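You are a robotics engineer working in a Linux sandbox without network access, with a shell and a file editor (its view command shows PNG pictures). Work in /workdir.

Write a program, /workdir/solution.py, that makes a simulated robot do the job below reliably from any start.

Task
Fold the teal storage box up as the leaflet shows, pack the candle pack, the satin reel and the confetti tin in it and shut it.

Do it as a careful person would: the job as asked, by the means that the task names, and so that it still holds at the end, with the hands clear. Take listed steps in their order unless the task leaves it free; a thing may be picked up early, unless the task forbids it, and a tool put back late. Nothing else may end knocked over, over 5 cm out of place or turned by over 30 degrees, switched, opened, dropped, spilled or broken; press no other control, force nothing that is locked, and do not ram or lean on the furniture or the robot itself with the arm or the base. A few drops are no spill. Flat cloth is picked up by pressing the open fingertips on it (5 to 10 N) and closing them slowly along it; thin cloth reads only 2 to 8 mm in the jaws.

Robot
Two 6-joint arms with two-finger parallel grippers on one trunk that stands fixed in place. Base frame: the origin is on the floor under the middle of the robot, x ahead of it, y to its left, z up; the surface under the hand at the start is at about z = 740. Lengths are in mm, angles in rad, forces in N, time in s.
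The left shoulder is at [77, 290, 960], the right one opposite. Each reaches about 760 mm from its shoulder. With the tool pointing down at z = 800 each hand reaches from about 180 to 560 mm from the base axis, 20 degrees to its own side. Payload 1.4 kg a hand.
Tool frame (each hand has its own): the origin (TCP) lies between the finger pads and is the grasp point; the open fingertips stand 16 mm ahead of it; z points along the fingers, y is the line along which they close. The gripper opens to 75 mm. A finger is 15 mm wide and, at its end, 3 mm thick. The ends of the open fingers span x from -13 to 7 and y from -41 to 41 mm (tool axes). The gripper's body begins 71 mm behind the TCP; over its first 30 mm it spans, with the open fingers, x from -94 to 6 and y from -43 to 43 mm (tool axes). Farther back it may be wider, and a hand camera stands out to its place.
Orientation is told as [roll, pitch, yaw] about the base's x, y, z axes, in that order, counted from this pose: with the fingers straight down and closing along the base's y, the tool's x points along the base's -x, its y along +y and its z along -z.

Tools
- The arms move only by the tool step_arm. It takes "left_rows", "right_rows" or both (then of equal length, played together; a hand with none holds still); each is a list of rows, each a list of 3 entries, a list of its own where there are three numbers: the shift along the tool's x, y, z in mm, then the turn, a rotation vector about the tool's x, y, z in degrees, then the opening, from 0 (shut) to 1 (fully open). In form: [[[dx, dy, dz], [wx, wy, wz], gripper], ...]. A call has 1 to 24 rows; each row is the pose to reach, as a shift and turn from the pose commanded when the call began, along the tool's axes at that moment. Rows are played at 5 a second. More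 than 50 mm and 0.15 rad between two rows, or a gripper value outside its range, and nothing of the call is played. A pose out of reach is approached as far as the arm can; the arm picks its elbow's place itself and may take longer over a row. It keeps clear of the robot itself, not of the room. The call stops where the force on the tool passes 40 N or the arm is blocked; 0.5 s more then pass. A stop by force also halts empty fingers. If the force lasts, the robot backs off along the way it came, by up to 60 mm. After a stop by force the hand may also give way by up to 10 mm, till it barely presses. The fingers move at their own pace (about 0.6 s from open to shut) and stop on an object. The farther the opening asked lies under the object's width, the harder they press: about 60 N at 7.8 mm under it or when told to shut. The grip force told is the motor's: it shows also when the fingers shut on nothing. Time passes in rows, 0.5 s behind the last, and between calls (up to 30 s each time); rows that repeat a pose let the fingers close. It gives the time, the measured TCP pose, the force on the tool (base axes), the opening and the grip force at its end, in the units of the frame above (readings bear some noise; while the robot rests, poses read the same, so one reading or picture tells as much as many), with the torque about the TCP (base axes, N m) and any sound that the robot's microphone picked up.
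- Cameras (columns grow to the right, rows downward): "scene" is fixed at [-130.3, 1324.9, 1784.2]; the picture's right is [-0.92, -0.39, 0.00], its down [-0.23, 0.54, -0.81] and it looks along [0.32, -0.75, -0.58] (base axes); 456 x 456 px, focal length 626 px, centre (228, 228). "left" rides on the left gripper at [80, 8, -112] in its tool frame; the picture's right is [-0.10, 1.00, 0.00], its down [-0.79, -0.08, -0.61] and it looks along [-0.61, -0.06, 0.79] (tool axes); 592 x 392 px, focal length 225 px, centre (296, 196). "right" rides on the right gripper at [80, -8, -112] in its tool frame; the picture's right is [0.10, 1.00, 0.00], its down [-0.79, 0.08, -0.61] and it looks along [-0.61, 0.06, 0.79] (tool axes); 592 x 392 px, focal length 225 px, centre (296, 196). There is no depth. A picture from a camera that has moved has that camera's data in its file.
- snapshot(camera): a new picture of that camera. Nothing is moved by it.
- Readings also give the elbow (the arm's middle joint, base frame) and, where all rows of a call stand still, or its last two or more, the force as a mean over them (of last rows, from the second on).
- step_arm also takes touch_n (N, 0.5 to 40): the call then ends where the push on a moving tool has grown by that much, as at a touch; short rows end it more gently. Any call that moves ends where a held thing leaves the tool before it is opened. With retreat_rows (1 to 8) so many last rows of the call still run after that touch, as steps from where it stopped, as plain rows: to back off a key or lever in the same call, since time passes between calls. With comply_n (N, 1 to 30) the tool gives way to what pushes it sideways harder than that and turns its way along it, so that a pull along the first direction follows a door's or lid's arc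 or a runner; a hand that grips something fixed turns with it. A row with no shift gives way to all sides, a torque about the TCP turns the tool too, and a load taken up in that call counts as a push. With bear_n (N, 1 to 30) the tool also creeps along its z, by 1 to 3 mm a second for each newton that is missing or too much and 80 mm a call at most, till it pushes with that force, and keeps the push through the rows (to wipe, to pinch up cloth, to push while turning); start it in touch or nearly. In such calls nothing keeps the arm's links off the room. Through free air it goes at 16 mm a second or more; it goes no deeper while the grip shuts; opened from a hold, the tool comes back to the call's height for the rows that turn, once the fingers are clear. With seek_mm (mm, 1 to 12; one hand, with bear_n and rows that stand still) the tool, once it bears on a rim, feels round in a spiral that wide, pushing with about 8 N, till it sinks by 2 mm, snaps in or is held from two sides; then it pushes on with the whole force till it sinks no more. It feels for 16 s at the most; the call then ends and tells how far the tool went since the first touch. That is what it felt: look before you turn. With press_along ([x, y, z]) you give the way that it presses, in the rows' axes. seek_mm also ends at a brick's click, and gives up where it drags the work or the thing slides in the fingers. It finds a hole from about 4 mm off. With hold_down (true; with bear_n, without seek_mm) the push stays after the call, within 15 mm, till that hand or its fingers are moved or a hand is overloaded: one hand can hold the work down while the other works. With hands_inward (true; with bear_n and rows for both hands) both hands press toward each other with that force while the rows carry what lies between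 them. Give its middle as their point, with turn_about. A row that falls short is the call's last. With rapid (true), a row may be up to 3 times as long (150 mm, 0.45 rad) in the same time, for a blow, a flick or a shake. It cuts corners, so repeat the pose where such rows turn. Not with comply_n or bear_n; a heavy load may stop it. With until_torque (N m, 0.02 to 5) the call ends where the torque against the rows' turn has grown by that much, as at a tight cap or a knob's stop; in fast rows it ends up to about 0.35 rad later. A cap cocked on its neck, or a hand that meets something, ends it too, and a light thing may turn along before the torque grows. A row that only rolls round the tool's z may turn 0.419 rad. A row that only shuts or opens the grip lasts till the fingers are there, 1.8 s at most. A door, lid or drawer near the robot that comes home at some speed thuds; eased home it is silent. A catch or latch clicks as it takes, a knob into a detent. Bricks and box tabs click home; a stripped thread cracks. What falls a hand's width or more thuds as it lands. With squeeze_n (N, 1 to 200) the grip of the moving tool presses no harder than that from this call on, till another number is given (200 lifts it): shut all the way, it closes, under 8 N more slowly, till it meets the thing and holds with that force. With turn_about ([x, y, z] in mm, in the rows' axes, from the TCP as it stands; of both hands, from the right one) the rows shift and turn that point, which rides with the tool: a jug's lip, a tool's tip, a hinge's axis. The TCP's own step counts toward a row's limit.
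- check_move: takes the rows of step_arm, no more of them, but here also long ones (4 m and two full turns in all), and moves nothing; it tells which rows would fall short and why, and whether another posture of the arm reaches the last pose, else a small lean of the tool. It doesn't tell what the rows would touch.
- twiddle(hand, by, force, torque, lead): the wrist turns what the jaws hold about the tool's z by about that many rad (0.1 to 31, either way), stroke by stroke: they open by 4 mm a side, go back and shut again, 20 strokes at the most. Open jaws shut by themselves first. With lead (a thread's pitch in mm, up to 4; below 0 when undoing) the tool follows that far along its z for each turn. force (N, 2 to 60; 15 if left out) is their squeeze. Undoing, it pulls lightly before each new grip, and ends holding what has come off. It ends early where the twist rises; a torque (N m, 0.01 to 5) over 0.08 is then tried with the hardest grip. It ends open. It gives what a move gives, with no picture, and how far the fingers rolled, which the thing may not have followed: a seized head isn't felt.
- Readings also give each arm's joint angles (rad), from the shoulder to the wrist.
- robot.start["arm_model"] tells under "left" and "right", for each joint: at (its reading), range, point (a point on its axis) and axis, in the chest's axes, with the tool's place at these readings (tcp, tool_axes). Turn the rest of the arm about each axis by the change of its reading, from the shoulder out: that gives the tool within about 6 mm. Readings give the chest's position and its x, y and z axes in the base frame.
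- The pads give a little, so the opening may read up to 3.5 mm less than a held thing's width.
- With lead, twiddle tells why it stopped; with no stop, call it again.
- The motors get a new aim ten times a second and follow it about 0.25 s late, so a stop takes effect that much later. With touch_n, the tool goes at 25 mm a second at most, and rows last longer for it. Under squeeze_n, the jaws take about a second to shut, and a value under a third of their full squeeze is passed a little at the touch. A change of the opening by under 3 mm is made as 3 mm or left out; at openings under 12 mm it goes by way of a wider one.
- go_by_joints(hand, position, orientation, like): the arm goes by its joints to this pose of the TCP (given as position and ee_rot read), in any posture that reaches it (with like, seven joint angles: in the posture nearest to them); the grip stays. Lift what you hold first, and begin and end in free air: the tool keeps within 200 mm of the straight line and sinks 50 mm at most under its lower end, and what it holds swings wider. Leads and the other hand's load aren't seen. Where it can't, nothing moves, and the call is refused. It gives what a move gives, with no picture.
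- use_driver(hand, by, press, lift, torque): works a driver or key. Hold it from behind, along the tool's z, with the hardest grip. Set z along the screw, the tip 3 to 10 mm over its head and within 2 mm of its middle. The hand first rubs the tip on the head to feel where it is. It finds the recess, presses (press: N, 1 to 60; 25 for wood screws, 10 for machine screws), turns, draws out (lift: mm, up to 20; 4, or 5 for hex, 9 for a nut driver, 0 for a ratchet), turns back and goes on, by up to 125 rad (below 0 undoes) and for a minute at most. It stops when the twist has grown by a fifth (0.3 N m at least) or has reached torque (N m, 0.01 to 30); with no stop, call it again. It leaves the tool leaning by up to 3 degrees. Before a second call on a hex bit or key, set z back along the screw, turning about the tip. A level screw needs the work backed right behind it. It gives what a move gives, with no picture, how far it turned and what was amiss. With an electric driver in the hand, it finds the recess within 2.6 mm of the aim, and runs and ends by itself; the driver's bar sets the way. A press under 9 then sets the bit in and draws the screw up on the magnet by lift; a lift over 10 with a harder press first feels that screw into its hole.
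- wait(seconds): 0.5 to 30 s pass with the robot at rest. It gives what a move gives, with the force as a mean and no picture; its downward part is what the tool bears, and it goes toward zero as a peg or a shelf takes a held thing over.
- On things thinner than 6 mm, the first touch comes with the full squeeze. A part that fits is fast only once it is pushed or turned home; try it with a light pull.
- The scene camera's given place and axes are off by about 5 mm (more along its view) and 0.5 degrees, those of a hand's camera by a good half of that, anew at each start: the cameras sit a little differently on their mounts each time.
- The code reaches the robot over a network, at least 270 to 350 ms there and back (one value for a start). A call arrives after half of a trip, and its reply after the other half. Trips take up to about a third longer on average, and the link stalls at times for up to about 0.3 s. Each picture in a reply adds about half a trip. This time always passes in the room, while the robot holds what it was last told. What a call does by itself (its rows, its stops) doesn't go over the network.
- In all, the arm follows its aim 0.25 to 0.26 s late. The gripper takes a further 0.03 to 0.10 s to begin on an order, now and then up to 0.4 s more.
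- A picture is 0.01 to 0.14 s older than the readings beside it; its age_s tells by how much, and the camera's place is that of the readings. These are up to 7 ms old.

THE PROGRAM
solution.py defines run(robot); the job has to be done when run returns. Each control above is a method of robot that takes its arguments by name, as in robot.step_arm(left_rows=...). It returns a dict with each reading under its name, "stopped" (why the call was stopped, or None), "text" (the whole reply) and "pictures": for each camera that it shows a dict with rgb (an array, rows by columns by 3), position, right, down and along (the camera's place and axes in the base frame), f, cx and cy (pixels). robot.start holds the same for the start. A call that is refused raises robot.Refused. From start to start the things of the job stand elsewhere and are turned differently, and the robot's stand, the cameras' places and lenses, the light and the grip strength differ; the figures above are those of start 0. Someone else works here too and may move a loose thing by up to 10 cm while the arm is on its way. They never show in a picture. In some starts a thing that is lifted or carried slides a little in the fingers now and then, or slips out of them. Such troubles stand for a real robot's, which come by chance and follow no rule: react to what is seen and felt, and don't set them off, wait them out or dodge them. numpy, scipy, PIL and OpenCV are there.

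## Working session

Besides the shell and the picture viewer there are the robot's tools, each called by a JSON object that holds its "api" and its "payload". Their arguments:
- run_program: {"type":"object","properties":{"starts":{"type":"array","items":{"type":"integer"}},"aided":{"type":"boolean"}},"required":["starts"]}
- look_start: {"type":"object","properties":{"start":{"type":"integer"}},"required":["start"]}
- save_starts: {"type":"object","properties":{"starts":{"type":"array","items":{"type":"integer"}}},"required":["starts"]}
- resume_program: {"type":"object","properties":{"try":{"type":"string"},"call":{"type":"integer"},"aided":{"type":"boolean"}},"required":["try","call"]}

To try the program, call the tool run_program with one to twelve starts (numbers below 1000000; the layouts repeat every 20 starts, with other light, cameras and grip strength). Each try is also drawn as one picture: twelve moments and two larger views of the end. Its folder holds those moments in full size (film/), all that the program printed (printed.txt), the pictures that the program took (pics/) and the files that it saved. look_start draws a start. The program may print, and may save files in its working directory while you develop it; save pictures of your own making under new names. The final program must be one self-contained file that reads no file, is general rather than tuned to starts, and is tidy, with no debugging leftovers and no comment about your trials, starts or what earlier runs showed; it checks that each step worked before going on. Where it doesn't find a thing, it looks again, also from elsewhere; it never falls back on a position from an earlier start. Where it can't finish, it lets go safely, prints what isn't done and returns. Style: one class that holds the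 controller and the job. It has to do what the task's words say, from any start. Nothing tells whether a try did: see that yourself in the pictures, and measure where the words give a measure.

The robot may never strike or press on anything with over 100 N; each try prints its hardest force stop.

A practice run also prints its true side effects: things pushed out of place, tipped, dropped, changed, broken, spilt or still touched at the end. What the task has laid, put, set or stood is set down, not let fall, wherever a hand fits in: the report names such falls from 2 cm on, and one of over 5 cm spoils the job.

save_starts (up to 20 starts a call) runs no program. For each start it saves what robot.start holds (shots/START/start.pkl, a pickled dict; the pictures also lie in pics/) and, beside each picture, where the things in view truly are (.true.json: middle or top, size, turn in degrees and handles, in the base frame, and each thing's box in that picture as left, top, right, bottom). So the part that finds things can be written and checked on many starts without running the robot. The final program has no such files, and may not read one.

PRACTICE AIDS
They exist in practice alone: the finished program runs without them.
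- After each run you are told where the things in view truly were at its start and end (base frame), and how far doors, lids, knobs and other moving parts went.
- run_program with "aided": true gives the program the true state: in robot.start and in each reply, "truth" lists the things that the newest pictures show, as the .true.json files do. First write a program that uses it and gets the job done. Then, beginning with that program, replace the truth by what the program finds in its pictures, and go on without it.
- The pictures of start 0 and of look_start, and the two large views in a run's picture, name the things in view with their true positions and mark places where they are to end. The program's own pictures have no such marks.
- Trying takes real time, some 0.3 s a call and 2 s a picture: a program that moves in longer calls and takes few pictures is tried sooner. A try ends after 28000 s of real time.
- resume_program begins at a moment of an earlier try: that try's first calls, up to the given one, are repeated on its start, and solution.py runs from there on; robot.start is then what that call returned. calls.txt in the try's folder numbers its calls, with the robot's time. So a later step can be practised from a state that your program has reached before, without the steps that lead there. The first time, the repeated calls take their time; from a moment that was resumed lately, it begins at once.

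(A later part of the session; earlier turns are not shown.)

```bash
cd /workdir && cat parts/00_head.py parts/10_geom.py parts/20_arm.py parts/30_blank.py
```

```text
"""Fold the teal mailer box, pack the three goods in it and shut it.

Lengths are in mm. A hand's pose is that of the point midway between its fingertips. The box frame has
its origin under the middle of the base, x to the right, y toward the lid and z up.
"""
import cv2
import numpy as np
from scipy.spatial.transform import Rotation


class BoxPacker:
    """The controller and the job."""

    HANDS = ("left", "right")
    SIDE = {"left": -1, "right": 1}
    JOINTS = [0, 1, 3, 4, 5, 6]
    FINGERS_DOWN = np.diag([-1.0, 1.0, -1.0])
    TIP = 16.0
    FULL_GAP = 75.0
    TABLE = 740.0
    CARD = 2.8
    # Cross-sections of a finger: place along it, reach of its sloping back, thickness.
    FINGER = ((0, -5, 1.8), (-29, -24, 6.8), (-68, -50, 24), (-82, -62, 25))
    # Stretches of a finger's outline as its camera sees it: ends, number of samples, outward side.
    FINGER_OUTLINE = (((6, 2.3, -4), (6.5, 6.3, -25), 8, (0, 1, 0)), ((6.5, 9.1, -34), (6.5, 20.1, -60), 8, (0, 1, 0)),
                      ((5.2, 0.3, -1.2), (5.2, 1.3, -1.2), 3, (0, 0, 1)), ((-10, 0, -8), (-32, 0, -39), 8, (0, -1, 0)))
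    # How far friction lets each joint trail its command (rad); refined while moving.
    STICTION = (0.0035, 0.012, 0.007, 0.0075, 0.0075, 0.006)
    STIFFNESS = np.array([75, 75, 75, 11, 10, 10]) * 1000.0

    # The estimated state: per arm its mounting, joint zeros, camera mount and a local remainder,
    # then the pose of the box and its crease angles.
    ARM_STATE = {"left": slice(0, 24), "right": slice(24, 48)}
    BOX_STATE = slice(48, 54)
    CREASE_STATE = 53
    ARM_SIGMA = [10, 10, 6, .006, .015, .003, .015, .015, .015, .05, .05, .06,
                 3, 3, 4, .005, .005, .005, 1, 1, 1, .003, .003, .003]

    def __init__(self, robot):
        self.robot = robot
        self.reading = robot.start
        self.build_arms(robot.start)
        self.build_blank()
        self.state = np.zeros(self.CREASE_STATE + len(self.panels))
        self.cov = np.diag(np.square(self.ARM_SIGMA * 2 + [0] * (len(self.state) - 48))).astype(float)
        self.gap = {h: self.FULL_GAP for h in self.HANDS}
        self.commanded = {h: self.read_pose(h) for h in self.HANDS}
        self.aim = {h: self.joints(h) for h in self.HANDS}
        self.push = {h: np.zeros(3) for h in self.HANDS}
        self.drag = {h: np.zeros(6) for h in self.HANDS}
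        self.stiction = {h: np.array(self.STICTION) for h in self.HANDS}
        self.droop = {h: np.zeros(6) for h in self.HANDS}
        self.seen_at = {h: self.joints(h) for h in self.HANDS}
        self.sounds = []

    # ------------------------------------------------------------------ geometry

    @staticmethod
    def rot(vector):
        return cv2.Rodrigues(np.array(vector, float))[0]

    @staticmethod
    def rotvec(matrix):
        return Rotation.from_matrix(matrix[:3, :3]).as_rotvec()

    @staticmethod
    def frame(axes=np.eye(3), origin=(0, 0, 0)):
        pose = np.eye(4)
        pose[:3, :3], pose[:3, 3] = axes, origin
        return pose

    def inverse(self, pose):
        return self.frame(pose[:3, :3].T, -pose[:3, :3].T @ pose[:3, 3])

    def about(self, vector, point):
        axes = self.rot(vector)
        return self.frame(axes, point - axes @ point)

    def shift(self, x=0.0, y=0.0, z=0.0):
        return self.frame(origin=(x, y, z))

    @staticmethod
    def apply(pose, points):
        return np.asarray(points, float) @ pose[:3, :3].T + pose[:3, 3]

    def twist(self, start, end):
        """Shift and turn, in the outer axes, that take one pose to another."""
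        return np.r_[end[:3, 3] - start[:3, 3], self.rotvec(end[:3, :3] @ start[:3, :3].T)]

    def between(self, start, end, part):
        step = self.twist(start, end) * part
        return self.frame(self.rot(step[3:]) @ start[:3, :3], start[:3, 3] + step[:3])

    def grip(self, point, facing, lean=0.0, toward=None):
        """Hand pose at a point: the camera looks toward the compass angle `facing`, and the fingers
        are swung from straight down by `lean` toward the compass angle `toward` (degrees)."""
        way = np.radians(facing if toward is None else toward)
        swing = self.rot(np.radians(lean) * np.array([np.sin(way), -np.cos(way), 0]))
        return self.frame(swing @ self.rot([0, 0, np.radians(facing)]) @ self.FINGERS_DOWN, point)

    # ------------------------------------------------------------------ arms

    def build_arms(self, start):
        self.chain, self.mount = {}, {}
        chest = self.frame(np.array(start["chest axes"]).T, start["chest position"])
        for hand in self.HANDS:
            model = start["arm_model"][hand]
            axes = np.array(model["axis"])[self.JOINTS] @ chest[:3, :3].T
            tool = Rotation.from_matrix(chest[:3, :3] @ np.array(model["tool_axes"]).T).as_matrix()
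            self.chain[hand] = {
                "at": np.array(model["at"])[self.JOINTS],
                "range": np.array(model["range"])[self.JOINTS],
                "points": self.apply(chest, model["point"])[self.JOINTS],
                "axes": axes / np.linalg.norm(axes, axis=1, keepdims=True),
                "tip": self.frame(tool, self.apply(chest, model["tcp"])) @ self.shift(z=self.TIP)}
            self.mount[hand] = self.inverse(self.read_pose(hand)) @ self.told_camera(start["pictures"][hand])

    def read_pose(self, hand):
        axes = Rotation.from_euler("xyz", self.reading[hand + "_ee_rot"]).as_matrix() @ self.FINGERS_DOWN
        return self.frame(axes, self.reading[hand + "_position"]) @ self.shift(z=self.TIP)

    def links(self, hand, joints):
        """The hand's pose as the motors tell it, and the points and axes of the joints."""
        chain, pose = self.chain[hand], np.eye(4)
        points, axes = np.empty((6, 3)), np.empty((6, 3))
        for i in range(6):
            points[i], axes[i] = self.apply(pose, chain["points"][i]), pose[:3, :3] @ chain["axes"][i]
            pose = pose @ self.about(chain["axes"][i] * (joints[i] - chain["at"][i]), chain["points"][i])
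        return pose @ chain["tip"], points, axes

    def solve_joints(self, hand, goal, joints, margin=0.0):
        """Joint angles for a pose as the motors tell it, and how far they miss it."""
        weights = np.array([1, 1, 1, 200, 200, 200.0])
        low, high = self.chain[hand]["range"].T
        for _ in range(25):
            pose, points, axes = self.links(hand, joints)
            error = self.twist(pose, goal) * weights
            if np.linalg.norm(error) < 0.05:
                break
            jac = np.vstack([np.cross(axes, pose[:3, 3] - points).T, axes.T]) * weights[:, None]
            step = np.linalg.solve(jac.T @ jac + 20 * np.eye(6), jac.T @ error)
            joints = np.clip(joints + step * min(1, 0.5 / np.abs(step).max()), low + margin, high - margin)
        return joints, np.linalg.norm(error)

    def joints(self, hand):
        told = np.array(self.reading[hand + "_joint angles"])[self.JOINTS]
        return self.solve_joints(hand, self.read_pose(hand), told)[0]

    def true_pose(self, hand, joints, errors=None):
        """Where the hand truly is at these joint readings, by the arm's estimated errors."""
        errors = self.state[self.ARM_STATE[hand]] if errors is None else errors
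        pose = self.about(errors[3:6], self.chain[hand]["points"][0]) @ self.links(hand, joints + errors[6:12])[0]
        return self.frame(self.rot(errors[21:24]) @ pose[:3, :3], pose[:3, 3] + errors[:3] + errors[18:21])

    def reach(self, hand, pose, joints=None):
        """Joint readings that truly put the hand at a pose of the box frame, and the miss."""
        errors, pose = self.state[self.ARM_STATE[hand]], self.box() @ pose
        pose = self.frame(self.rot(-errors[21:24]) @ pose[:3, :3], pose[:3, 3] - errors[:3] - errors[18:21])
        pose = self.about(-errors[3:6], self.chain[hand]["points"][0]) @ pose
        joints = self.aim[hand] if joints is None else joints
        joints, miss = self.solve_joints(hand, pose, joints + errors[6:12], margin=-0.15)
        low, high = self.chain[hand]["range"].T
        allowed = np.clip(joints - errors[6:12], low + 0.03, high - 0.03)
        return allowed, miss + 200 * np.abs(allowed + errors[6:12] - joints).sum()

    def where(self, hand):
        """The hand's present pose in the box frame."""
        return self.inverse(self.box()) @ self.true_pose(hand, self.joints(hand))

    def aimed(self, hand):
        """The pose in the box frame that the hand was last sent to."""
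        return self.inverse(self.box()) @ self.true_pose(hand, self.aim[hand])

    def yielding(self, hand, joints, force):
        """How far the joints give way when the fingertips push with a force of the box frame."""
        pose, points, axes = self.links(hand, joints)
        return np.cross(axes, pose[:3, 3] - points) @ (self.box()[:3, :3] @ force) / self.STIFFNESS

    def play(self, tracks, **options):
        """Play lists of (joint angles, finger gap, force), leading each joint by its friction and load."""
        orders = []
        for row in zip(*tracks.values()):
            last = orders[-1] if orders else {h: (self.commanded[h], self.gap[h]) for h in tracks}
            order = {}
            for hand, (joints, gap, force) in zip(tracks, row):
                self.drag[hand] = np.clip(self.drag[hand] + (joints - self.aim[hand]) / 0.002, -1, 1)
                self.aim[hand], self.gap[hand], self.push[hand] = joints, gap, force
                lead = self.drag[hand] * self.stiction[hand] + self.droop[hand] + self.yielding(hand, joints, force)
                order[hand] = (self.links(hand, joints + lead)[0], gap)
            steps = [np.linalg.norm(self.twist(last[h][0], order[h][0]).reshape(2, 3), axis=1) for h in tracks]
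            count = int(np.max(np.divide(steps, (46, 0.145)))) + 1
            orders += [{h: (self.between(last[h][0], pose, part), gap) for h, (pose, gap) in order.items()}
                       for part in np.arange(1, count + 1) / count]
        to_tcp = self.shift(z=-self.TIP)
        for first in range(0, len(orders), 24):
            rows = {}
            for hand in tracks:
                origin = self.inverse(self.commanded[hand] @ to_tcp)
                rows[hand + "_rows"] = []
                for order in orders[first:first + 24]:
                    self.commanded[hand], gap = order[hand]
                    step = origin @ self.commanded[hand] @ to_tcp
                    rows[hand + "_rows"].append([step[:3, 3].tolist(), np.degrees(self.rotvec(step)).tolist(),
                                                 float(np.clip(gap / self.FULL_GAP, 0, 1))])
            self.step(rows, options)

    def step(self, rows, options):
        """One call of step_arm. If it falls short, take the arms as they stand and raise."""
        self.reading = self.robot.step_arm(**rows, **options)
        if self.reading["stopped"] or "out of reach" in self.reading["text"]:
            for hand in self.HANDS:
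                if hand + "_rows" in rows:
                    self.commanded[hand], self.aim[hand], self.push[hand] = self.read_pose(hand), self.joints(hand), np.zeros(3)
            raise RuntimeError(f"a move fell short: {self.reading['stopped'] or 'out of reach'}")

    def move(self, speed=60.0, dwell=0, options=None, **paths):
        """Lead one or both hands through poses of the box frame; a finger gap and a force may go with each."""
        paths = {h: p if isinstance(p, list) else [p] for h, p in paths.items()}
        last = {h: (self.aimed(h), self.gap[h], self.push[h], self.aim[h]) for h in paths}
        tracks = {h: [] for h in paths}
        for leg in zip(*paths.values()):
            goals, count = {}, 1
            for hand, goal in zip(paths, leg):
                goal = goal if isinstance(goal, tuple) else (goal,)
                pose, gap, force = goals[hand] = goal + (None, last[hand][1], np.zeros(3))[len(goal):]
                step, strain = self.twist(last[hand][0], pose), np.linalg.norm((force - last[hand][2]) * (1, 1, 0.3))
                length = max(np.linalg.norm(step[:3]) + 3 * strain, abs(gap - last[hand][1]) / 2)
                turn = np.linalg.norm(step[3:]) + 0.02 * strain
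                count = max(count, int(np.ceil(max(5 * length / speed, turn / min(0.11, speed / 500)))))
            for hand, (pose, gap, force) in goals.items():
                start, start_gap, start_force, joints = last[hand]
                for part in np.arange(1, count + 1) / count:
                    joints, miss = self.reach(hand, self.between(start, pose, part), joints)
                    if miss > 3:
                        raise RuntimeError(f"the {hand} hand cannot reach {pose[:3, 3].round()}")
                    tracks[hand].append((joints, start_gap + part * (gap - start_gap), start_force + part * (force - start_force)))
                last[hand] = (pose, gap, np.array(force, float), joints)
        self.play({h: t + t[-1:] * dwell for h, t in tracks.items()}, **(options or {}))

    def learn_friction(self, hand):
        """After a move through free air, adapt the lead to how far the joints stopped short."""
        short = np.clip(self.aim[hand] - self.joints(hand), -0.008, 0.008) * (np.abs(self.drag[hand]) == 1)
        self.stiction[hand] = np.clip(self.stiction[hand] + 0.12 * short * self.drag[hand], 0.002, 0.025)
        self.droop[hand] = self.droop[hand] + 0.12 * short

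    def settle(self, hand, tolerance=1.3, tries=3):
        """Nudge the joints that friction has left off their aim."""
        for _ in range(tries):
            if np.linalg.norm(self.twist(self.where(hand), self.aimed(hand))[:3]) < tolerance:
                return
            short = self.aim[hand] - self.joints(hand)
            self.drag[hand] = np.where(np.abs(short) > 0.003, np.sign(short), self.drag[hand])
            droop = self.droop[hand]
            self.droop[hand] = droop + 0.5 * short
            self.play({hand: [(self.aim[hand], self.gap[hand], self.push[hand])]})
            self.droop[hand] = droop

    # ------------------------------------------------------------------ the blank

    def build_blank(self):
        """Panels as (parent, outward direction, distance of the crease, outline), and points on their edges."""
        def mirrored(outline):
            return [(-x, y) for x, y in outline[::-1]]

        def whole(half):
            return half + mirrored(half)

        def arc(x, y, radius, start, end):
            return [(x + radius * np.cos(a), y + radius * np.sin(a)) for a in np.radians(np.linspace(start, end, 5))]

        ear = [(90, 59.8), (141, 59.8), (145, 63.8), (145, 100), (119, 114.2), (90, 116)]
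        self.panels = {
            "base": (None, None, None, whole([(93.5, -56.5), (93.5, 56.5)])),
            "front": ("base", (0, -1), 56.5, whole(arc(0, -117.3, 11, 90, 0) + [(90, -117.3), (90, -56.5)])),
            "back": ("base", (0, 1), 56.5, whole([(90, 56.5), (90, 117.7)])),
            "lid": ("back", (0, 1), 117.7, whole([(82, 117.7), (82, 228)])),
            "tuck": ("lid", (0, 1), 228, whole([(78.6, 228)] + arc(58, 263.6, 20.6, 0, 90)))}
        sides = {
            "front ear": ("front", 90, [(x, -y) for x, y in ear[::-1]]),
            "back ear": ("back", 90, ear),
            "outer": ("base", 93.5, [(93.5, -58), (154.5, -58), (154.5, 58), (93.5, 58)]),
            "top": ("outer", 154.5, [(154.5, -54.5), (161.3, -54.3), (161.3, 54.3), (154.5, 54.5)]),
            "inner": ("top", 161.3, [(161.3, -54.3), (223.2, -51), (223.2, 51), (161.3, 54.3)]),
            "wing": ("lid", 82, [(82, 120.5), (92, 122.7), (105, 129.2), (118, 141.3), (129, 155.6),
                                 (136.6, 169), (136.6, 204), (82, 223)])}
        for side, sign in (("right ", 1), ("left ", -1)):
            for name, (parent, crease, outline) in sides.items():
                self.panels[side + name] = (side + parent if parent in sides else parent, (sign, 0), crease,
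                                            outline if sign > 0 else mirrored(outline))
        self.index = {name: i for i, name in enumerate(self.panels)}
        self.carried = np.eye(len(self.panels), dtype=bool)
        self.plan = np.full((900, 1000), -1, np.int8)
        self.hinge_axes, self.hinge_points = np.zeros((2, len(self.panels), 3))
        for i, (parent, outward, crease, outline) in enumerate(self.panels.values()):
            cv2.fillPoly(self.plan, [np.round((np.array(outline) + (250, 140)) * 32).astype(np.int32)], i, shift=4)
            if parent:
                self.carried[i] |= self.carried[self.index[parent]]
                self.hinge_axes[i, :2], self.hinge_points[i, :2] = (outward[1], -outward[0]), np.multiply(outward, crease)
        loops = [(i, panel[3], False) for i, panel in enumerate(self.panels.values())]
        for x in (-87.6, 87.6):
            for y in (-30, 30):
                loops.append((0, [(x - 2.4, y - 11.7), (x - 2.4, y + 11.7), (x + 2.4, y + 11.7), (x + 2.4, y - 11.7)], True))
        rim = []
        for owner, outline, is_slot in loops:
            for start, end in zip(np.array(outline), np.roll(outline, -1, axis=0)):
                length = np.linalg.norm(end - start)
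                count = int(length / 4)
                for part in (np.arange(count) + 0.5) / max(count, 1):
                    point, normal = start + part * (end - start), (end - start)[::-1] * (1, -1) / length
                    beyond = -1 if is_slot else self.panel_at(point + 0.8 * normal)
                    if beyond < owner:
                        rim.append([*point, *normal, owner, beyond])
        rim = np.array(rim)
        self.rim_points, self.rim_normals = rim[:, :2], rim[:, 2:4]
        self.rim_owner, self.rim_beyond = rim[:, 4].astype(int), rim[:, 5].astype(int)

    def panel_at(self, points):
        columns = np.clip(np.round((points[..., 0] + 250) * 2), 0, 999).astype(int)
        rows = np.clip(np.round((points[..., 1] + 140) * 2), 0, 899).astype(int)
        return self.plan[rows, columns]

    def box(self, state=None):
        place = (self.state if state is None else state)[self.BOX_STATE]
        return self.frame(self.rot([place[3], place[4], 0]) @ self.rot([0, 0, place[5]]), place[:3])

    def angle(self, name):
        return np.degrees(self.state[self.CREASE_STATE + self.index[name]])

    def panel_frames(self, state=None):
        """For each panel, the move from the flat blank's middle plane to its place in the box frame."""
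        angles = (self.state if state is None else state)[self.CREASE_STATE:]
        frames = [self.shift(z=self.CARD / 2)]
        for i, panel in list(enumerate(self.panels.values()))[1:]:
            frames.append(frames[self.index[panel[0]]] @ self.about(self.hinge_axes[i] * angles[i], self.hinge_points[i]))
        return np.array(frames)

    def visible_rim(self, frames, eye):
        """Edge points that show from an eye: their numbers, places, outward normals and tangents."""
        axes = frames[self.rim_owner, :3, :3]
        points = np.einsum("nij,nj->ni", axes[:, :, :2], self.rim_points) + frames[self.rim_owner, :3, 3]
        normals = np.einsum("nij,nj->ni", axes[:, :, :2], self.rim_normals)
        tangents = np.cross(axes[:, :, 2], normals)
        views = (eye - points) / np.linalg.norm(eye - points, axis=1, keepdims=True)
        facing = (views * axes[:, :, 2]).sum(1)
        across = np.cross(tangents, views)
        across *= (np.sign((across * normals).sum(1)) / (np.linalg.norm(across, axis=1) + 1e-9))[:, None]
        onward = np.einsum("nij,nj->ni", frames[self.rim_beyond, :3, :2], self.rim_normals)
        cut = self.rim_beyond < 0
        shown = (np.abs(facing) > 0.12) & (cut | ((onward * across).sum(1) < -0.1))
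        points = points + np.where(cut[:, None], axes[:, :, 2] * np.sign(facing)[:, None], across) * self.CARD / 2
        for i, frame in enumerate(frames):
            local_eye, local = (eye - frame[:3, 3]) @ frame[:3, :3], (points - frame[:3, 3]) @ frame[:3, :3]
            behind = np.flatnonzero(shown & (local[:, 2] * local_eye[2] < 0) & (self.rim_owner != i) & (self.rim_beyond != i))
            hits = local_eye + (local[behind] - local_eye) * (local_eye[2] / (local_eye[2] - local[behind, 2:]))
            shown[behind[self.panel_at(hits) == i]] = False
        return np.flatnonzero(shown), points[shown], across[shown], tangents[shown]
```

```bash
cd /workdir && cat parts/50_hold.py parts/60_walls.py dev/common.py dev/harness.py dev/e1.py
```

```text
    # ------------------------------------------------------------------ handling card

    @staticmethod
    def sprung(degrees):
        """The angle that a crease springs back to from the farthest it was folded."""
        return max(0.0, 0.6 * degrees - 8, degrees - 60.5)

    def swing(self, name, degrees):
        """The move that folds a panel by so much more about its crease."""
        i = self.index[name]
        frame = self.panel_frames()[i]
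        return self.about(frame[:3, :3] @ self.hinge_axes[i] * np.radians(degrees), self.apply(frame, self.hinge_points[i]))

    def place(self, x, y, yaw):
        """A pose of the box on the table."""
        return self.frame(self.rot([0, 0, np.radians(yaw)]), (x, y, self.TABLE))

    def put_box(self, pose, on_table=True):
        """Take over a pose that the box was brought to."""
        tilt = np.cross((0, 0, 1), pose[:3, 2])
        tilt *= np.arccos(min(pose[2, 2], 1.0)) / (np.linalg.norm(tilt) + 1e-9)
        self.state[self.BOX_STATE] = np.r_[pose[:3, 3], tilt[:2], self.rotvec(self.rot(-tilt) @ pose[:3, :3])[2]]
        if on_table:
            level = self.BOX_STATE.start + np.arange(2, 5)
            self.state[level], self.cov[level], self.cov[:, level] = (self.TABLE, 0, 0), 0, 0

    def reachable(self, hand, pose):
        return self.reach(hand, pose)[1] < 1

    def gap_now(self, hand):
        return self.reading[hand + "_finger_gap"]

    def pause(self, hand, rows=2):
        self.play({hand: [(self.aim[hand], self.gap[hand], self.push[hand])] * rows})

    def await_jaws(self, hand):
        """Wait until the fingers have come to rest; gives their gap."""
        for _ in range(8):
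            before = self.gap_now(hand)
            self.pause(hand)
            if abs(self.gap_now(hand) - before) < 0.5:
                break
        return self.gap_now(hand)

    def holds_card(self, hand):
        return 0.8 < self.gap_now(hand) < 6

    def feel(self, hand, name):
        """A panel that is held flat between the pads lies in their plane: correct the estimate by that."""
        joints, arm = self.joints(hand), self.ARM_STATE[hand]

        def offside(state):
            panel = self.box(state) @ self.panel_frames(state)[self.index[name]]
            pose = self.inverse(panel) @ self.true_pose(hand, joints, state[arm])
            return pose[2, [0, 2, 3]] / (0.025, 0.04, 1.5)

        for_now = offside(self.state)
        jac = np.array([offside(self.state + step) - for_now for step in np.eye(len(self.state)) * 1e-4]).T / 1e-4
        gain = self.cov @ jac.T @ np.linalg.inv(jac @ self.cov @ jac.T + np.eye(3))
        self.state, self.cov = self.state - gain @ for_now, self.cov - gain @ jac @ self.cov

    def carry(self, hand, pose, on_table=True):
        """Bring the box to a pose in the room by the panel that the hand holds."""
        held = self.where(hand)
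        self.move(70, 1, **{hand: self.inverse(self.box()) @ pose @ held})
        self.put_box(self.box() @ self.where(hand) @ self.inverse(held), on_table)
        self.disturb(4, 0 if on_table else 4)

    def turn_held(self, hand, name, degrees, press=0.0):
        """Fold the held panel to an angle."""
        start, held = self.angle(name), self.where(hand)
        steps = np.linspace(0, degrees - start, int(abs(degrees - start) / 12) + 2)[1:]
        self.move(50, 1, **{hand: [(self.swing(name, a) @ held, 0, np.array([0, 0, -press])) for a in steps]})
        self.expect(name, degrees, 4)

    def home(self, *hands):
        """Take hands to where they overlook the box."""
        spots = {"left": self.grip((-130, -50, 150), 30, 8), "right": self.grip((230, -70, 140), 150, 15)}
        squared = self.inverse(self.box()) @ self.place(*self.box()[:2, 3], -90)
        self.move(170, 1, **{hand: (squared @ spots[hand], self.FULL_GAP) for hand in hands})

    # ------------------------------------------------------------------ front and back wall

    def pinch_front(self):
        """Take the front wall between its edge and its crease and tilt it up; it keeps part of that."""
        start = self.angle("front")
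        tilt, press, squeeze = (-2.5, np.array([0, 0, -20.0]), 14) if start < 4 else (0, np.array([0, 0, -11.0]), 8)
        inner = 13 - 61 * np.cos(np.radians(start))

        def rolled(degrees, gap, z=1.5):
            return self.grip((-55, inner, z), 0, -degrees, 90) @ self.shift(y=-gap / 2)

        self.move(120, left=[(rolled(tilt, 75, z), 75) for z in (60, 24)])
        self.look("left")
        self.move(30, left=[rolled(tilt, 75, -1), (rolled(tilt, 75, 0), 75, press)])
        self.move(60, 3, {"squeeze_n": squeeze}, left=(rolled(tilt, 68, 0), 0, press))
        gap = self.await_jaws("left")
        inner, roll = self.where("left")[1, 3] + gap / 2, 0
        if gap > 48:
            roll = max(a for a in range(12, 50, 3) if self.reachable("left", rolled(a + 4, gap)))
            self.move(45, left=[(rolled(a, gap), 0, press) for a in np.linspace(0, roll, 4)[1:]])
            self.log(roll,self.hs("left"))
        held = self.gap_now("left") > 40
        self.move(50, 0, {"squeeze_n": 200}, left=[(rolled(roll, gap + 10, 10), gap + 10),
                                                    (rolled(0.7 * roll, 60, 16), 75), rolled(0, 60, 60)])
        self.expect("front", max(start, self.sprung(start + roll)) if held else start, 6)
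        self.disturb(6)
        self.look("left", "right")

    def front_grip(self, hand, degrees, lean=25.0, x=45.0, height=35.0):
        """Hand pose that holds the front wall flat between the pads when it stands at an angle."""
        side = self.SIDE[hand]
        return self.swing("front", degrees - 90) @ self.grip((x * side, -56.5, 1.4 + height), 90 + 90 * side, lean)

    def scoop(self, hand, name, held, degrees, width):
        """Slip a finger under the raised edge of a panel and shut the hand, which brings the panel to an angle."""
        i = self.index[name]
        frame, turn = self.panel_frames()[i], self.swing(name, degrees - self.angle(name))
        edge = self.apply(frame, self.hinge_points[i] + width * np.r_[self.panels[name][1], 0])
        inward = (turn @ frame)[:3, 2]

        def around(gap, clear, above=0):
            return self.shift(*(edge - self.apply(turn, edge) + inward * (gap / 2 - clear) + (0, 0, above))) @ held, gap

        self.move(120, **{hand: [around(66, 24, 50), around(66, 20, 25)]})
        self.look(hand)
        self.move(40, **{hand: [around(58, 10, 2), around(48, 3), around(36, 1)]})
        self.move(45, 3, **{hand: (held, 0)})
        return self.grasped(hand, name, degrees - 3)

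    def grasped(self, hand, name, degrees):
        """Whether the shut fingers hold a panel; if so, they tell where it stands."""
        self.await_jaws(hand)
        if not self.holds_card(hand):
            return False
        self.expect(name, degrees, 6)
        self.disturb(10)
        self.feel(hand, name)
        return True

    def raise_front(self):
        for _ in range(8):
            depth = 61 * np.sin(np.radians(self.angle("front")))
            if depth < 11:
                self.pinch_front()
            elif self.scoop("left", "front", self.front_grip("left", 68, 0, 40, 61 - min(depth, 26)), 68, 61):
                break
            else:
                self.home("left")
                self.disturb(15)
                self.look("left", "right")
        else:
            raise RuntimeError("the front wall would not come up")
        self.look("left", "right")
        self.turn_held("left", "front", 90)
        self.carry("left", self.place(385, 155, -90))
        self.look("left", "right")
        held, start = self.where("left"), self.angle("front")
        top = max(a for a in range(100, 130, 4) if self.reachable("left", self.swing("front", a + 3 - start) @ held))
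        self.turn_held("left", "front", top, 2)
        self.turn_held("left", "front", self.sprung(top - 5))
        self.disturb(6)
        self.feel("left", "front")
        self.look("left", "right")

    def ear_grip(self, wall, degrees):
        """Pose of the right hand on the flat right ear of a wall that stands at an angle."""
        return self.swing(wall, degrees - 90) @ self.grip((124, self.hinge_points[self.index[wall], 1], 30), 180, 49)

    def raise_back(self):
        flat = self.place(385, 155, -95)
        self.carry("left", flat @ self.about([np.radians(5), 0, 0], np.array([0, -56.5, 0])) @ self.shift(z=18), False)
        self.look("left", "right")
        self.scoop("right", "back", self.ear_grip("back", 52), 52, 54)
        self.look("left", "right")
        self.let_go("left")
        self.home("left")
        held = self.swing("back", 70 - self.angle("back")) @ self.where("right")
        self.move(50, right=self.inverse(self.box()) @ flat @ held)
        self.put_box(self.box() @ self.where("right") @ self.inverse(held))
        self.grasped("right", "back", 70)
        self.look("left", "right")
        self.overfold("back")

    def let_go(self, hand, gap=40.0, back=45.0):
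        pose = self.where(hand)
        self.move(80, **{hand: [(pose, gap), pose, pose @ self.shift(z=-back)]})

    def overfold(self, wall):
        self.move(150, left=self.grip((-250, -60, 170), 30, 0))
        self.turn_held("right", wall, 146, 4)
        self.disturb(6)
        self.look("left", "right")
        self.turn_held("right", wall, 80)
        self.let_go("right")
        self.disturb(6)
        self.look("left", "right")
def survey(d):
    d.hush=1
    for h in d.HANDS:
        v=d.take_view(h,d.robot.start['pictures'][h]); d.fit_lens(v) or d.log('no lens')
        if h=='left': d.locate_blank(v)
    W=d.inverse(d.box())
    d.move(150,left=W@d.grip((340,240,900),-50,10),right=W@d.grip((370,-20,900),60,15),dwell=1); d.look('left','right')
    d.move(150,left=W@d.grip((330,200,850),0,0),right=W@d.grip((340,0,840),20,25),dwell=1); d.look('left','right')
    d.move(150,left=W@d.grip((430,280,840),-95,30),right=W@d.grip((420,40,850),100,25,60),dwell=1); d.look('left','right')
    d.hush=0

import pickle, base64, time, traceback
np.set_printoptions(precision=1, suppress=True, linewidth=200)
TRUE = {'front':'front wall','back':'back wall','lid':'lid','tuck':'tuck flap'}
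for _s in ('left ','right '):
    TRUE.update({_s+'front ear':_s+'front ear',_s+'back ear':_s+'back ear',_s+'outer':_s+'outer wall',_s+'top':_s+'wall top',_s+'inner':_s+'inner wall',_s+'wing':_s+'lid wing'})
def short(n):
    n=n.replace('teal storage box ','')
    return {'front wall':'F','back wall':'B','front':'F','back':'B','lid':'lid','tuck':'tuck'}.get(n) or ('tuck' if n.split()[0] not in('left','right') else n[0].upper()+{'front ear':'fe','back ear':'be','outer wall':'o','outer':'o','wall top':'t','top':'t','inner wall':'i','inner':'i','lid wing':'w','wing':'w'}[n.split(' ',1)[1]])
STATIC=('robot','reading','plan','panels','index','carried','hinge_axes','hinge_points','rim_points','rim_normals','rim_owner','rim_beyond','logf','states','views','edge_distance')
class Spy:
    def __init__(s,robot,dev): s._r=robot; s._d=dev; s.start=robot.start; s.Refused=robot.Refused
    def __getattr__(s,name):
        def call(**k):
            d=s._d
            if name!='step_arm': d.keep()
            r=getattr(s._r,name)(**k); d.calls+=1
            if name=='snapshot':
                d.truth=r.get('truth') or []
            extra=[l for l in r['text'].split('\n') if not l.startswith(('left_','right_','time_s','chest','taken')) and 'joints allow' not in l]
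            if extra or r['stopped']: d.log('!!',r['stopped'],extra)
            return r
        return call
class Dev(BoxPacker):
    def __init__(s,robot):
        s.logf=open('log.txt','w'); s.states={}; s.views=[]; s.calls=0; s.truth=robot.start.get('truth') or []
        if SAVED:
            s.build_blank(); s.__dict__.update(pickle.loads(base64.b64decode(SAVED))); s.reading=s.last_reading
        else: super().__init__(robot)
        s.robot=Spy(robot,s)
    def keep(s):
        s.last_reading={k:v for k,v in s.reading.items() if k not in('pictures','truth')}
        s.states[s.calls]=pickle.dumps({k:v for k,v in s.__dict__.items() if k not in STATIC})
    def play(s,*a,**k):
        s.keep(); return super().play(*a,**k)
    def step(s,*a,**k):
        r=super().step(*a,**k); s.keep(); return r
    def log(s,*a): print('[%d]'%s.calls,*a,file=s.logf,flush=True)
    def tr(s):
        o=[]
        for t in s.truth:
            if t['name']=='teal storage box': o.insert(0,'box %d,%d,%d y%d t%d'%(*t['centre'],t['yaw'],t['tilt']))
            elif 'now' in t and abs(t['now'])>=1: o.append('%s=%d'%(short(t['name']),t['now']))
        return ' '.join(o[:1]+sorted(o[1:]))
    def est(s):
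        b=s.state[s.BOX_STATE]
        return 'box %.0f,%.0f,%.0f y%.0f '%(b[0],b[1],b[2]+1.4,np.degrees(b[5]))+' '.join(sorted('%s=%.0f'%(short(n),s.angle(n)) for n in list(s.panels)[1:] if abs(s.angle(n))>=1))
    def hs(s,h):
        w=s.where(h)[:3,3]
        return '%s %s off%s F%s g%.1f'%(h[0],w,w-s.aimed(h)[:3,3],np.round(np.array(s.reading[h+'_contact_force'])@s.box()[:3,:3]).astype(int),s.reading[h+'_finger_gap'])
    def take_view(s,hand,picture=None):
        v=super().take_view(hand,picture); v['call']=s.calls
        s.views.append(dict(call=s.calls,hand=hand,pic={k:v[k] for k in('rgb','position','right','down','along','f','cx','cy')},truth=s.truth))
        return v
    def draw(s,v):
        im=cv2.resize((255*(v['rgb'][...,::-1]/255.)**0.75).astype('u1'),None,fx=2,fy=2,interpolation=cv2.INTER_CUBIC)
        m=s.edge_model(v,s.state); f=s.find_edges(v,m,1.5+.5*m['scale'])[1]
        for p,g in zip(m['pixels'],f): cv2.circle(im,tuple(np.round(p*2+.5).astype(int).tolist()),1,(0,255,255) if g else (0,0,255),-1)
        cv2.imwrite('v%03d.jpg'%v['call'],cv2.rotate(im,cv2.ROTATE_180))
    def look(s,*hands,**k):
        vs=super().look(*hands,**k)
        for v in vs: s.draw(v)
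        if not getattr(s,'hush',0): s.log(*['%s%d/%d'%(v['hand'][0],*s.support(v)) for v in vs],s.est(),'|T',s.tr())
        return vs
    def peek(s,*hands,tag='',box=False):
        """picture, with the truth taken over"""
        T={}
        vs=[]
        for h in hands:
            if h=='scene':
                r=s.robot.snapshot(camera=h); cv2.imwrite('v%03d.jpg'%s.calls,cv2.resize(r['pictures'][h]['rgb'][...,::-1],None,fx=1.72,fy=1.72,interpolation=cv2.INTER_CUBIC))
            else: vs.append(s.take_view(h))
            T.update({t['name']:t for t in s.truth})
        s.truth=list(T.values()); names={short(n):n for n in list(s.panels)[1:]}
        for t in s.truth:
            if 'now' in t: s.expect(names[short(t['name'])],t['now'],0.5)
            elif box and t['name']=='teal storage box':
                b=s.state[s.BOX_STATE]; now=np.array([*t['centre'][:2],np.radians(t['yaw'])])
                if not hasattr(s,'boxoff'): s.boxoff=b[[0,1,5]]-now
                b[[0,1,5]]=now+s.boxoff
        for v in vs: s.draw(v)
        s.log(tag,s.tr(),'|',' | '.join(s.hs(h) for h in hands if h!='scene'))
def run(robot):
    d=Dev(robot)
    try: experiment(d)
    except Exception: d.log(' / '.join(l.strip()[:150] for l in traceback.format_exc().split('\n')[3:] if l.strip() and l.strip()[0] not in '~^' and 'File' not in l))
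    d.keep(); d.log('end',d.reading['time_s'],'cpu',round(time.process_time()))
    pickle.dump(d.states,open('states.pkl','wb')); pickle.dump(d.views,open('views.pkl','wb'))
def _aj(s,hand):
    g=BoxPacker.await_jaws(s,hand); s.log('jaws',s.hs(hand)); return g
Dev.await_jaws=_aj
def experiment(d):
    survey(d)
    d.home('left','right'); d.look('left','right')
    d.raise_front()
```

```bash
cd /workdir && cat parts/40_see.py parts/45_lens.py
```

```text
    # ------------------------------------------------------------------ seeing

    def told_camera(self, picture):
        axes = np.array([picture["right"], picture["down"], picture["along"]]).T
        return self.frame(Rotation.from_matrix(axes).as_matrix(), picture["position"])

    def lens(self, hand, errors=None):
        """The camera's true pose on its hand."""
        errors = self.state[self.ARM_STATE[hand]] if errors is None else errors
        mount = self.mount[hand]
        return self.frame(self.rot(errors[15:18]) @ mount[:3, :3], mount[:3, 3] + errors[12:15])

    def camera(self, view, errors=None):
        return self.true_pose(view["hand"], view["joints"], errors) @ self.lens(view["hand"], errors)

    @staticmethod
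    def project(view, points):
        return points[..., :2] / np.maximum(points[..., 2:], 1.0) * view["f"] + (view["cx"] - 0.5, view["cy"] - 0.5)

    def hand_solids(self, gap, margin=0.0):
        """Corner points of convex solids that make up a hand, in its own frame."""
        solids = []
        for sign in (-1, 1):
            for pair in zip(self.FINGER, self.FINGER[1:]):
                solids.append([(x, sign * y, z + margin * (z == 0)) for z, back, thick in pair
                               for x in (back - margin, 6.5 + margin) for y in (gap / 2 - margin, gap / 2 + thick + margin)])
        solids.append([(x, y, z) for x in (-94, 6.5 + margin) for y in (-45 - margin, 45 + margin) for z in (-76 + margin, -100)])
        solids.append([(x, y, z) for x in (-78, -10) for y in (-34, 34) for z in (-100, -230)])
        return np.array(solids, float)

    def take_view(self, hand, picture=None):
        """A hand camera's picture with its tealness and a mask of where the hands hide the scene."""
        view = dict(picture or self.robot.snapshot(camera=hand)["pictures"][hand], hand=hand)
        told = self.told_camera(view) @ self.inverse(self.mount[hand])
        view["joints"] = self.solve_joints(hand, told, self.joints(hand))[0]
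        red, green, blue = cv2.split(cv2.GaussianBlur(view["rgb"].astype(np.float32), (0, 0), 0.7))
        view["teal"] = np.minimum((green + blue) / 2, green * 1.04) - red
        view["purity"] = view["teal"] / (green + 12) * (blue < 1.25 * green + 4)
        view["hidden"] = np.zeros(red.shape, np.float32)
        to_camera = self.inverse(self.camera(view))
        for other in self.HANDS:
            pose = self.inverse(self.lens(hand)) if other == hand else to_camera @ self.true_pose(other, self.joints(other))
            for solid in self.apply(pose, self.hand_solids(self.reading[other + "_finger_gap"], 2.5)):
                if solid[:, 2].max() > 20 and (other == hand or solid[:, 2].min() > 5):
                    corners = self.project(view, solid[solid[:, 2] > 5])
                    cv2.fillConvexPoly(view["hidden"], cv2.convexHull(corners.round().astype(np.int32)), 1.0)
        view["hidden"][int(1.6 * view["cy"]):, int(0.45 * view["cx"]):int(1.55 * view["cx"])] = 1
        return view

    def edge_model(self, view, state):
        """The edge points that a view should show in a state, with their pixels and outward directions."""
        frames = self.panel_frames(state)
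        eye = self.inverse(self.box(state)) @ self.camera(view, state[self.ARM_STATE[view["hand"]]])
        numbers, points, across, tangents = self.visible_rim(frames, eye[:3, 3])
        to_camera = self.inverse(eye)
        local = self.apply(to_camera, points)
        pixels = self.project(view, local)
        keep = (local[:, 2] > 25) & (np.abs(pixels - (view["cx"], view["cy"])) < (view["cx"] - 3, view["cy"] - 3)).all(1)
        keep[keep] = view["hidden"][pixels[keep, 1].astype(int), pixels[keep, 0].astype(int)] == 0
        pixels, local = pixels[keep], local[keep]
        normals = (self.project(view, local + tangents[keep] @ eye[:3, :3]) - pixels)[:, ::-1] * (1, -1)
        normals /= np.linalg.norm(normals, axis=1, keepdims=True) + 1e-9
        outward = ((self.project(view, local + across[keep] @ eye[:3, :3]) - pixels) * normals).sum(1)
        return {"numbers": numbers[keep], "points": points[keep], "local": local, "pixels": pixels,
                "normals": normals * np.sign(outward)[:, None], "scale": np.abs(outward), "frames": frames, "eye": eye}

    @staticmethod
    def find_edges(view, model, windows):
        """Along each normal, the offset of the likeliest step down from teal, and whether there is one."""
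        count = len(model["pixels"])
        if not count:
            return np.zeros(0), np.zeros(0, bool)
        windows = np.broadcast_to(windows, count)[:, None]
        half = np.ceil(windows.max()) + 2.5
        offsets = np.arange(-half, half + 0.1, 0.5)
        grid = (model["pixels"][:, None] + model["normals"][:, None] * offsets[:, None]).astype(np.float32)
        teal, purity, hidden = (cv2.remap(view[key], grid, None, cv2.INTER_LINEAR, borderValue=border)
                                for key, border in (("teal", 0), ("purity", 0), ("hidden", 1)))
        offsets, slope = offsets[4:-4], teal[:, 2:-6] - teal[:, 6:-2]
        drop = (teal[:, 1:-7] - np.minimum(teal[:, 6:-2], teal[:, 7:-1])) / np.maximum(teal[:, 1:-7], 18)
        valid = (purity[:, :-8] > 0.22) & (hidden[:, :-8] + hidden[:, 8:] == 0) & (drop > 0.35) & (np.abs(offsets) <= windows)
        valid[:, 1:-1] &= (slope[:, 1:-1] >= slope[:, 2:]) & (slope[:, 1:-1] >= slope[:, :-2])
        merit = valid * np.minimum(drop, 0.7) * np.exp(-0.8 * (offsets / windows) ** 2)
        best, rows = np.clip(merit.argmax(1), 1, len(offsets) - 2), np.arange(count)
        before, at, after = slope[rows, best - 1], slope[rows, best], slope[rows, best + 1]
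        return offsets[best] + 0.25 * np.clip((before - after) / (before - 2 * at + after + 1e-6), -1, 1), merit[rows, best] > 0

    def edge_jacobian(self, view, state, model):
        """How each edge point moves along its normal in the picture with each part of the state."""
        local, normals, arm = model["local"], model["normals"], self.ARM_STATE[view["hand"]]
        pull = np.c_[normals, -(normals * local[:, :2]).sum(1) / local[:, 2]] * view["f"] / local[:, 2:]
        camera, box = self.camera(view, state[arm]), self.box(state)
        if "twists" not in view:
            view["twists"] = np.array([self.twist(camera, self.camera(view, state[arm] + step)) / 1e-5
                                       for step in np.eye(24) * 1e-5]).T
        jac = np.zeros((len(local), len(state)))
        in_room, in_box = pull @ camera[:3, :3].T, pull @ model["eye"][:3, :3].T
        jac[:, arm] = -np.c_[in_room, np.cross(local @ camera[:3, :3].T, in_room)] @ view["twists"]
        jac[:, self.BOX_STATE] = np.c_[in_room, np.cross(model["points"] @ box[:3, :3].T, in_room)]
        for i, frame in list(enumerate(model["frames"]))[1:]:
            moved = self.carried[self.rim_owner[model["numbers"]], i]
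            lever = model["points"][moved] - self.apply(frame, self.hinge_points[i])
            jac[moved, self.CREASE_STATE + i] = np.cross(lever, in_box[moved]) @ frame[:3, :3] @ self.hinge_axes[i]
        return jac

    def fit(self, views, state, widths=(24, 16, 10, 6, 4, 3, 2, 2)):
        """Pull a state onto the edges seen, held by the present estimate; gives it and its covariance."""
        cov = self.cov
        for width in widths:
            parts = []
            for view in views:
                model = self.edge_model(view, state)
                jac = self.edge_jacobian(view, state, model)
                slack = 1.2 + 0.6 * model["scale"]
                windows = np.maximum(np.minimum(2.5 * np.sqrt(((jac @ self.cov) * jac).sum(1)) + slack, width), slack)
                offsets, found = self.find_edges(view, model, windows)
                parts.append(np.c_[jac, offsets, windows, np.hypot(1.0, 1.2 * model["scale"])][found])
            parts = np.vstack(parts)
            jac, (offsets, windows, sigmas) = parts[:, :-3], parts[:, -3:].T
            offsets = offsets + jac @ (state - self.state)
            change = state - self.state
            for spread in (1.0, 0.6, 0.4, 0.4):
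                weights = 1 / (1 + ((offsets - jac @ change) / (spread * windows)) ** 2) ** 2 / (sigmas ** 2 + (windows / 5) ** 2)
                cov = np.linalg.solve(np.eye(len(state)) + self.cov @ (jac.T * weights) @ jac, self.cov)
                change = cov @ (jac.T * weights) @ offsets
            state = self.state + change
        return state, (cov + cov.T) / 2

    def support(self, view, state=None, panels=None, slack=1.5):
        """How many of the edge points due in a view are found there, and how many are due."""
        model = self.edge_model(view, self.state if state is None else state)
        found = self.find_edges(view, model, slack + 0.5 * model["scale"])[1]
        if panels:
            found = found[np.isin(self.rim_owner[model["numbers"]], [self.index[p] for p in panels])]
        return int(found.sum()), len(found)

    def age(self, view):
        """The local part of an arm's error fades as the arm moves on."""
        hand = view["hand"]
        kept = 0.9 * np.exp(-np.linalg.norm(view["joints"] - self.seen_at[hand]) / 0.3)
        local = np.arange(self.ARM_STATE[hand].stop - 6, self.ARM_STATE[hand].stop)
        self.state[local] *= kept
        self.cov[local] *= kept
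        self.cov[:, local] *= kept
        self.cov[local, local] += (1 - kept ** 2) * np.square(self.ARM_SIGMA[-6:])
        self.seen_at[hand] = view["joints"]

    def expect(self, name, degrees, spread):
        """Start a crease's estimate afresh."""
        i = self.CREASE_STATE + self.index[name]
        self.cov[i], self.cov[:, i] = 0, 0
        self.state[i], self.cov[i, i] = np.radians(degrees), np.radians(spread) ** 2

    def disturb(self, slide, lift=0.0):
        """Allow that the box has slid or tipped by about so many mm."""
        self.cov[self.BOX_STATE, self.BOX_STATE] += np.diag(np.square([slide, slide, lift, lift / 80, lift / 80, slide / 120]))

    def look(self, *hands):
        views = [self.take_view(hand) for hand in hands]
        for view in views:
            self.age(view)
        self.state, self.cov = self.fit(views, self.state)
        return views

    def overhead(self, view, image, height, cell):
        """An image laid out on a level plane, rows along x from 100 and columns along y from -500."""
        x, y = np.meshgrid(np.arange(100, 800, cell), np.arange(-500, 600, cell), indexing="ij")
        local = self.apply(self.inverse(self.camera(view)), np.stack([x, y, np.full(x.shape, height)], -1))
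        return cv2.remap(image, self.project(view, local).astype(np.float32), None, cv2.INTER_LINEAR) * (local[..., 2] > 20)

    def locate_blank(self, view):
        """Search the table for the flat blank's outline and fit it; tells whether it is there."""
        cell, size = 5.0, 125
        vote = np.where(view["purity"] > 0.25, 1, -1).astype(np.float32) * (1 - view["hidden"])
        table = np.pad(self.overhead(view, vote, self.TABLE + self.CARD, cell), size // 2).astype(np.float32)
        x, y = (np.indices((size, size)) - size // 2) * cell
        best = (-np.inf,)
        for yaw in np.radians(np.arange(-270, 90, 4)):
            shape = self.panel_at(np.stack([x * np.cos(yaw) + y * np.sin(yaw), y * np.cos(yaw) - x * np.sin(yaw)], -1)) >= 0
            shape = shape.astype(np.float32)
            merit = cv2.matchTemplate(table, 2 * shape - cv2.dilate(shape, np.ones((7, 7))), cv2.TM_CCORR)
            _, top, _, (column, row) = cv2.minMaxLoc(merit)
            best = max(best, (top, 100 + row * cell, -500 + column * cell, yaw))
        self.state[self.BOX_STATE] = (best[1], best[2], self.TABLE, 0, 0, best[3])
        self.disturb(20)
        state, cov = self.fit([view], self.state)
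        found, due = self.support(view, state)
        if found < max(80, 0.5 * due):
            return False
        self.state, self.cov = state, cov
        return True

    def fit_lens(self, view):
        """Refine where the camera sits on its hand from the outline of the open fingers."""
        hand = view["hand"]
        half = self.reading[hand + "_finger_gap"] / 2
        points, tangents, outward = [], [], []
        for sign in (-1, 1):
            for start, end, count, side in self.FINGER_OUTLINE:
                line = (np.linspace(start, end, count) + (0, half, 0)) * (1, sign, 1)
                points += list(line)
                tangents += [(line[-1] - line[0]) * 0.01] * count
                outward += [np.multiply(side, (1, sign, 1))] * count
        points = np.array(points)
        light = cv2.GaussianBlur(view["rgb"][..., 1].astype(np.float32), (0, 0), 0.7)
        arm = self.ARM_STATE[hand]
        state = self.state
        for width in (14, 10, 6, 4, 2, 2):
            lens = self.lens(hand, state[arm])
            pixels, ahead, beside = (self.project(view, self.apply(self.inverse(lens), points + step))
                                     for step in (0, tangents, outward))
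            normals = (ahead - pixels)[:, ::-1] * (1, -1)
            normals *= (np.sign(((beside - pixels) * normals).sum(1)) / np.linalg.norm(normals, axis=1))[:, None]
            offsets = np.arange(-width - 1, width + 1.1, 0.25)
            grid = (pixels[:, None] + normals[:, None] * offsets[:, None]).astype(np.float32)
            profile = cv2.remap(light, grid, None, cv2.INTER_CUBIC)
            rise = profile[:, 8:] - profile[:, :-8]
            contrast = rise / (profile[:, :-8] + 10)
            contrast[:, 1:-1] *= (rise[:, 1:-1] >= rise[:, 2:]) & (rise[:, 1:-1] >= rise[:, :-2])
            jac = np.zeros((len(points), len(state)))
            for i in range(12, 18):
                nudged = self.inverse(self.lens(hand, state[arm] + np.eye(24)[i] * 1e-4))
                jac[:, arm.start + i] = ((self.project(view, self.apply(nudged, points)) - pixels) * normals).sum(1) / 1e-4
            change = state - self.state
            seen = offsets[5 + contrast[:, 1:-1].argmax(1)] + jac @ change
            for spread in (1.0, 0.5, 0.3):
                weights = (contrast[:, 1:-1].max(1) > 0.12) / (1 + ((seen - jac @ change) / (spread * width)) ** 2) ** 2
                cov = np.linalg.solve(np.eye(len(state)) + self.cov @ (jac.T * weights) @ jac, self.cov)
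                change = cov @ (jac.T * weights) @ seen
            state = self.state + change
        if (weights > 0.3).mean() < 0.65:
            return False
        self.state, self.cov = state, (cov + cov.T) / 2
        return True
```

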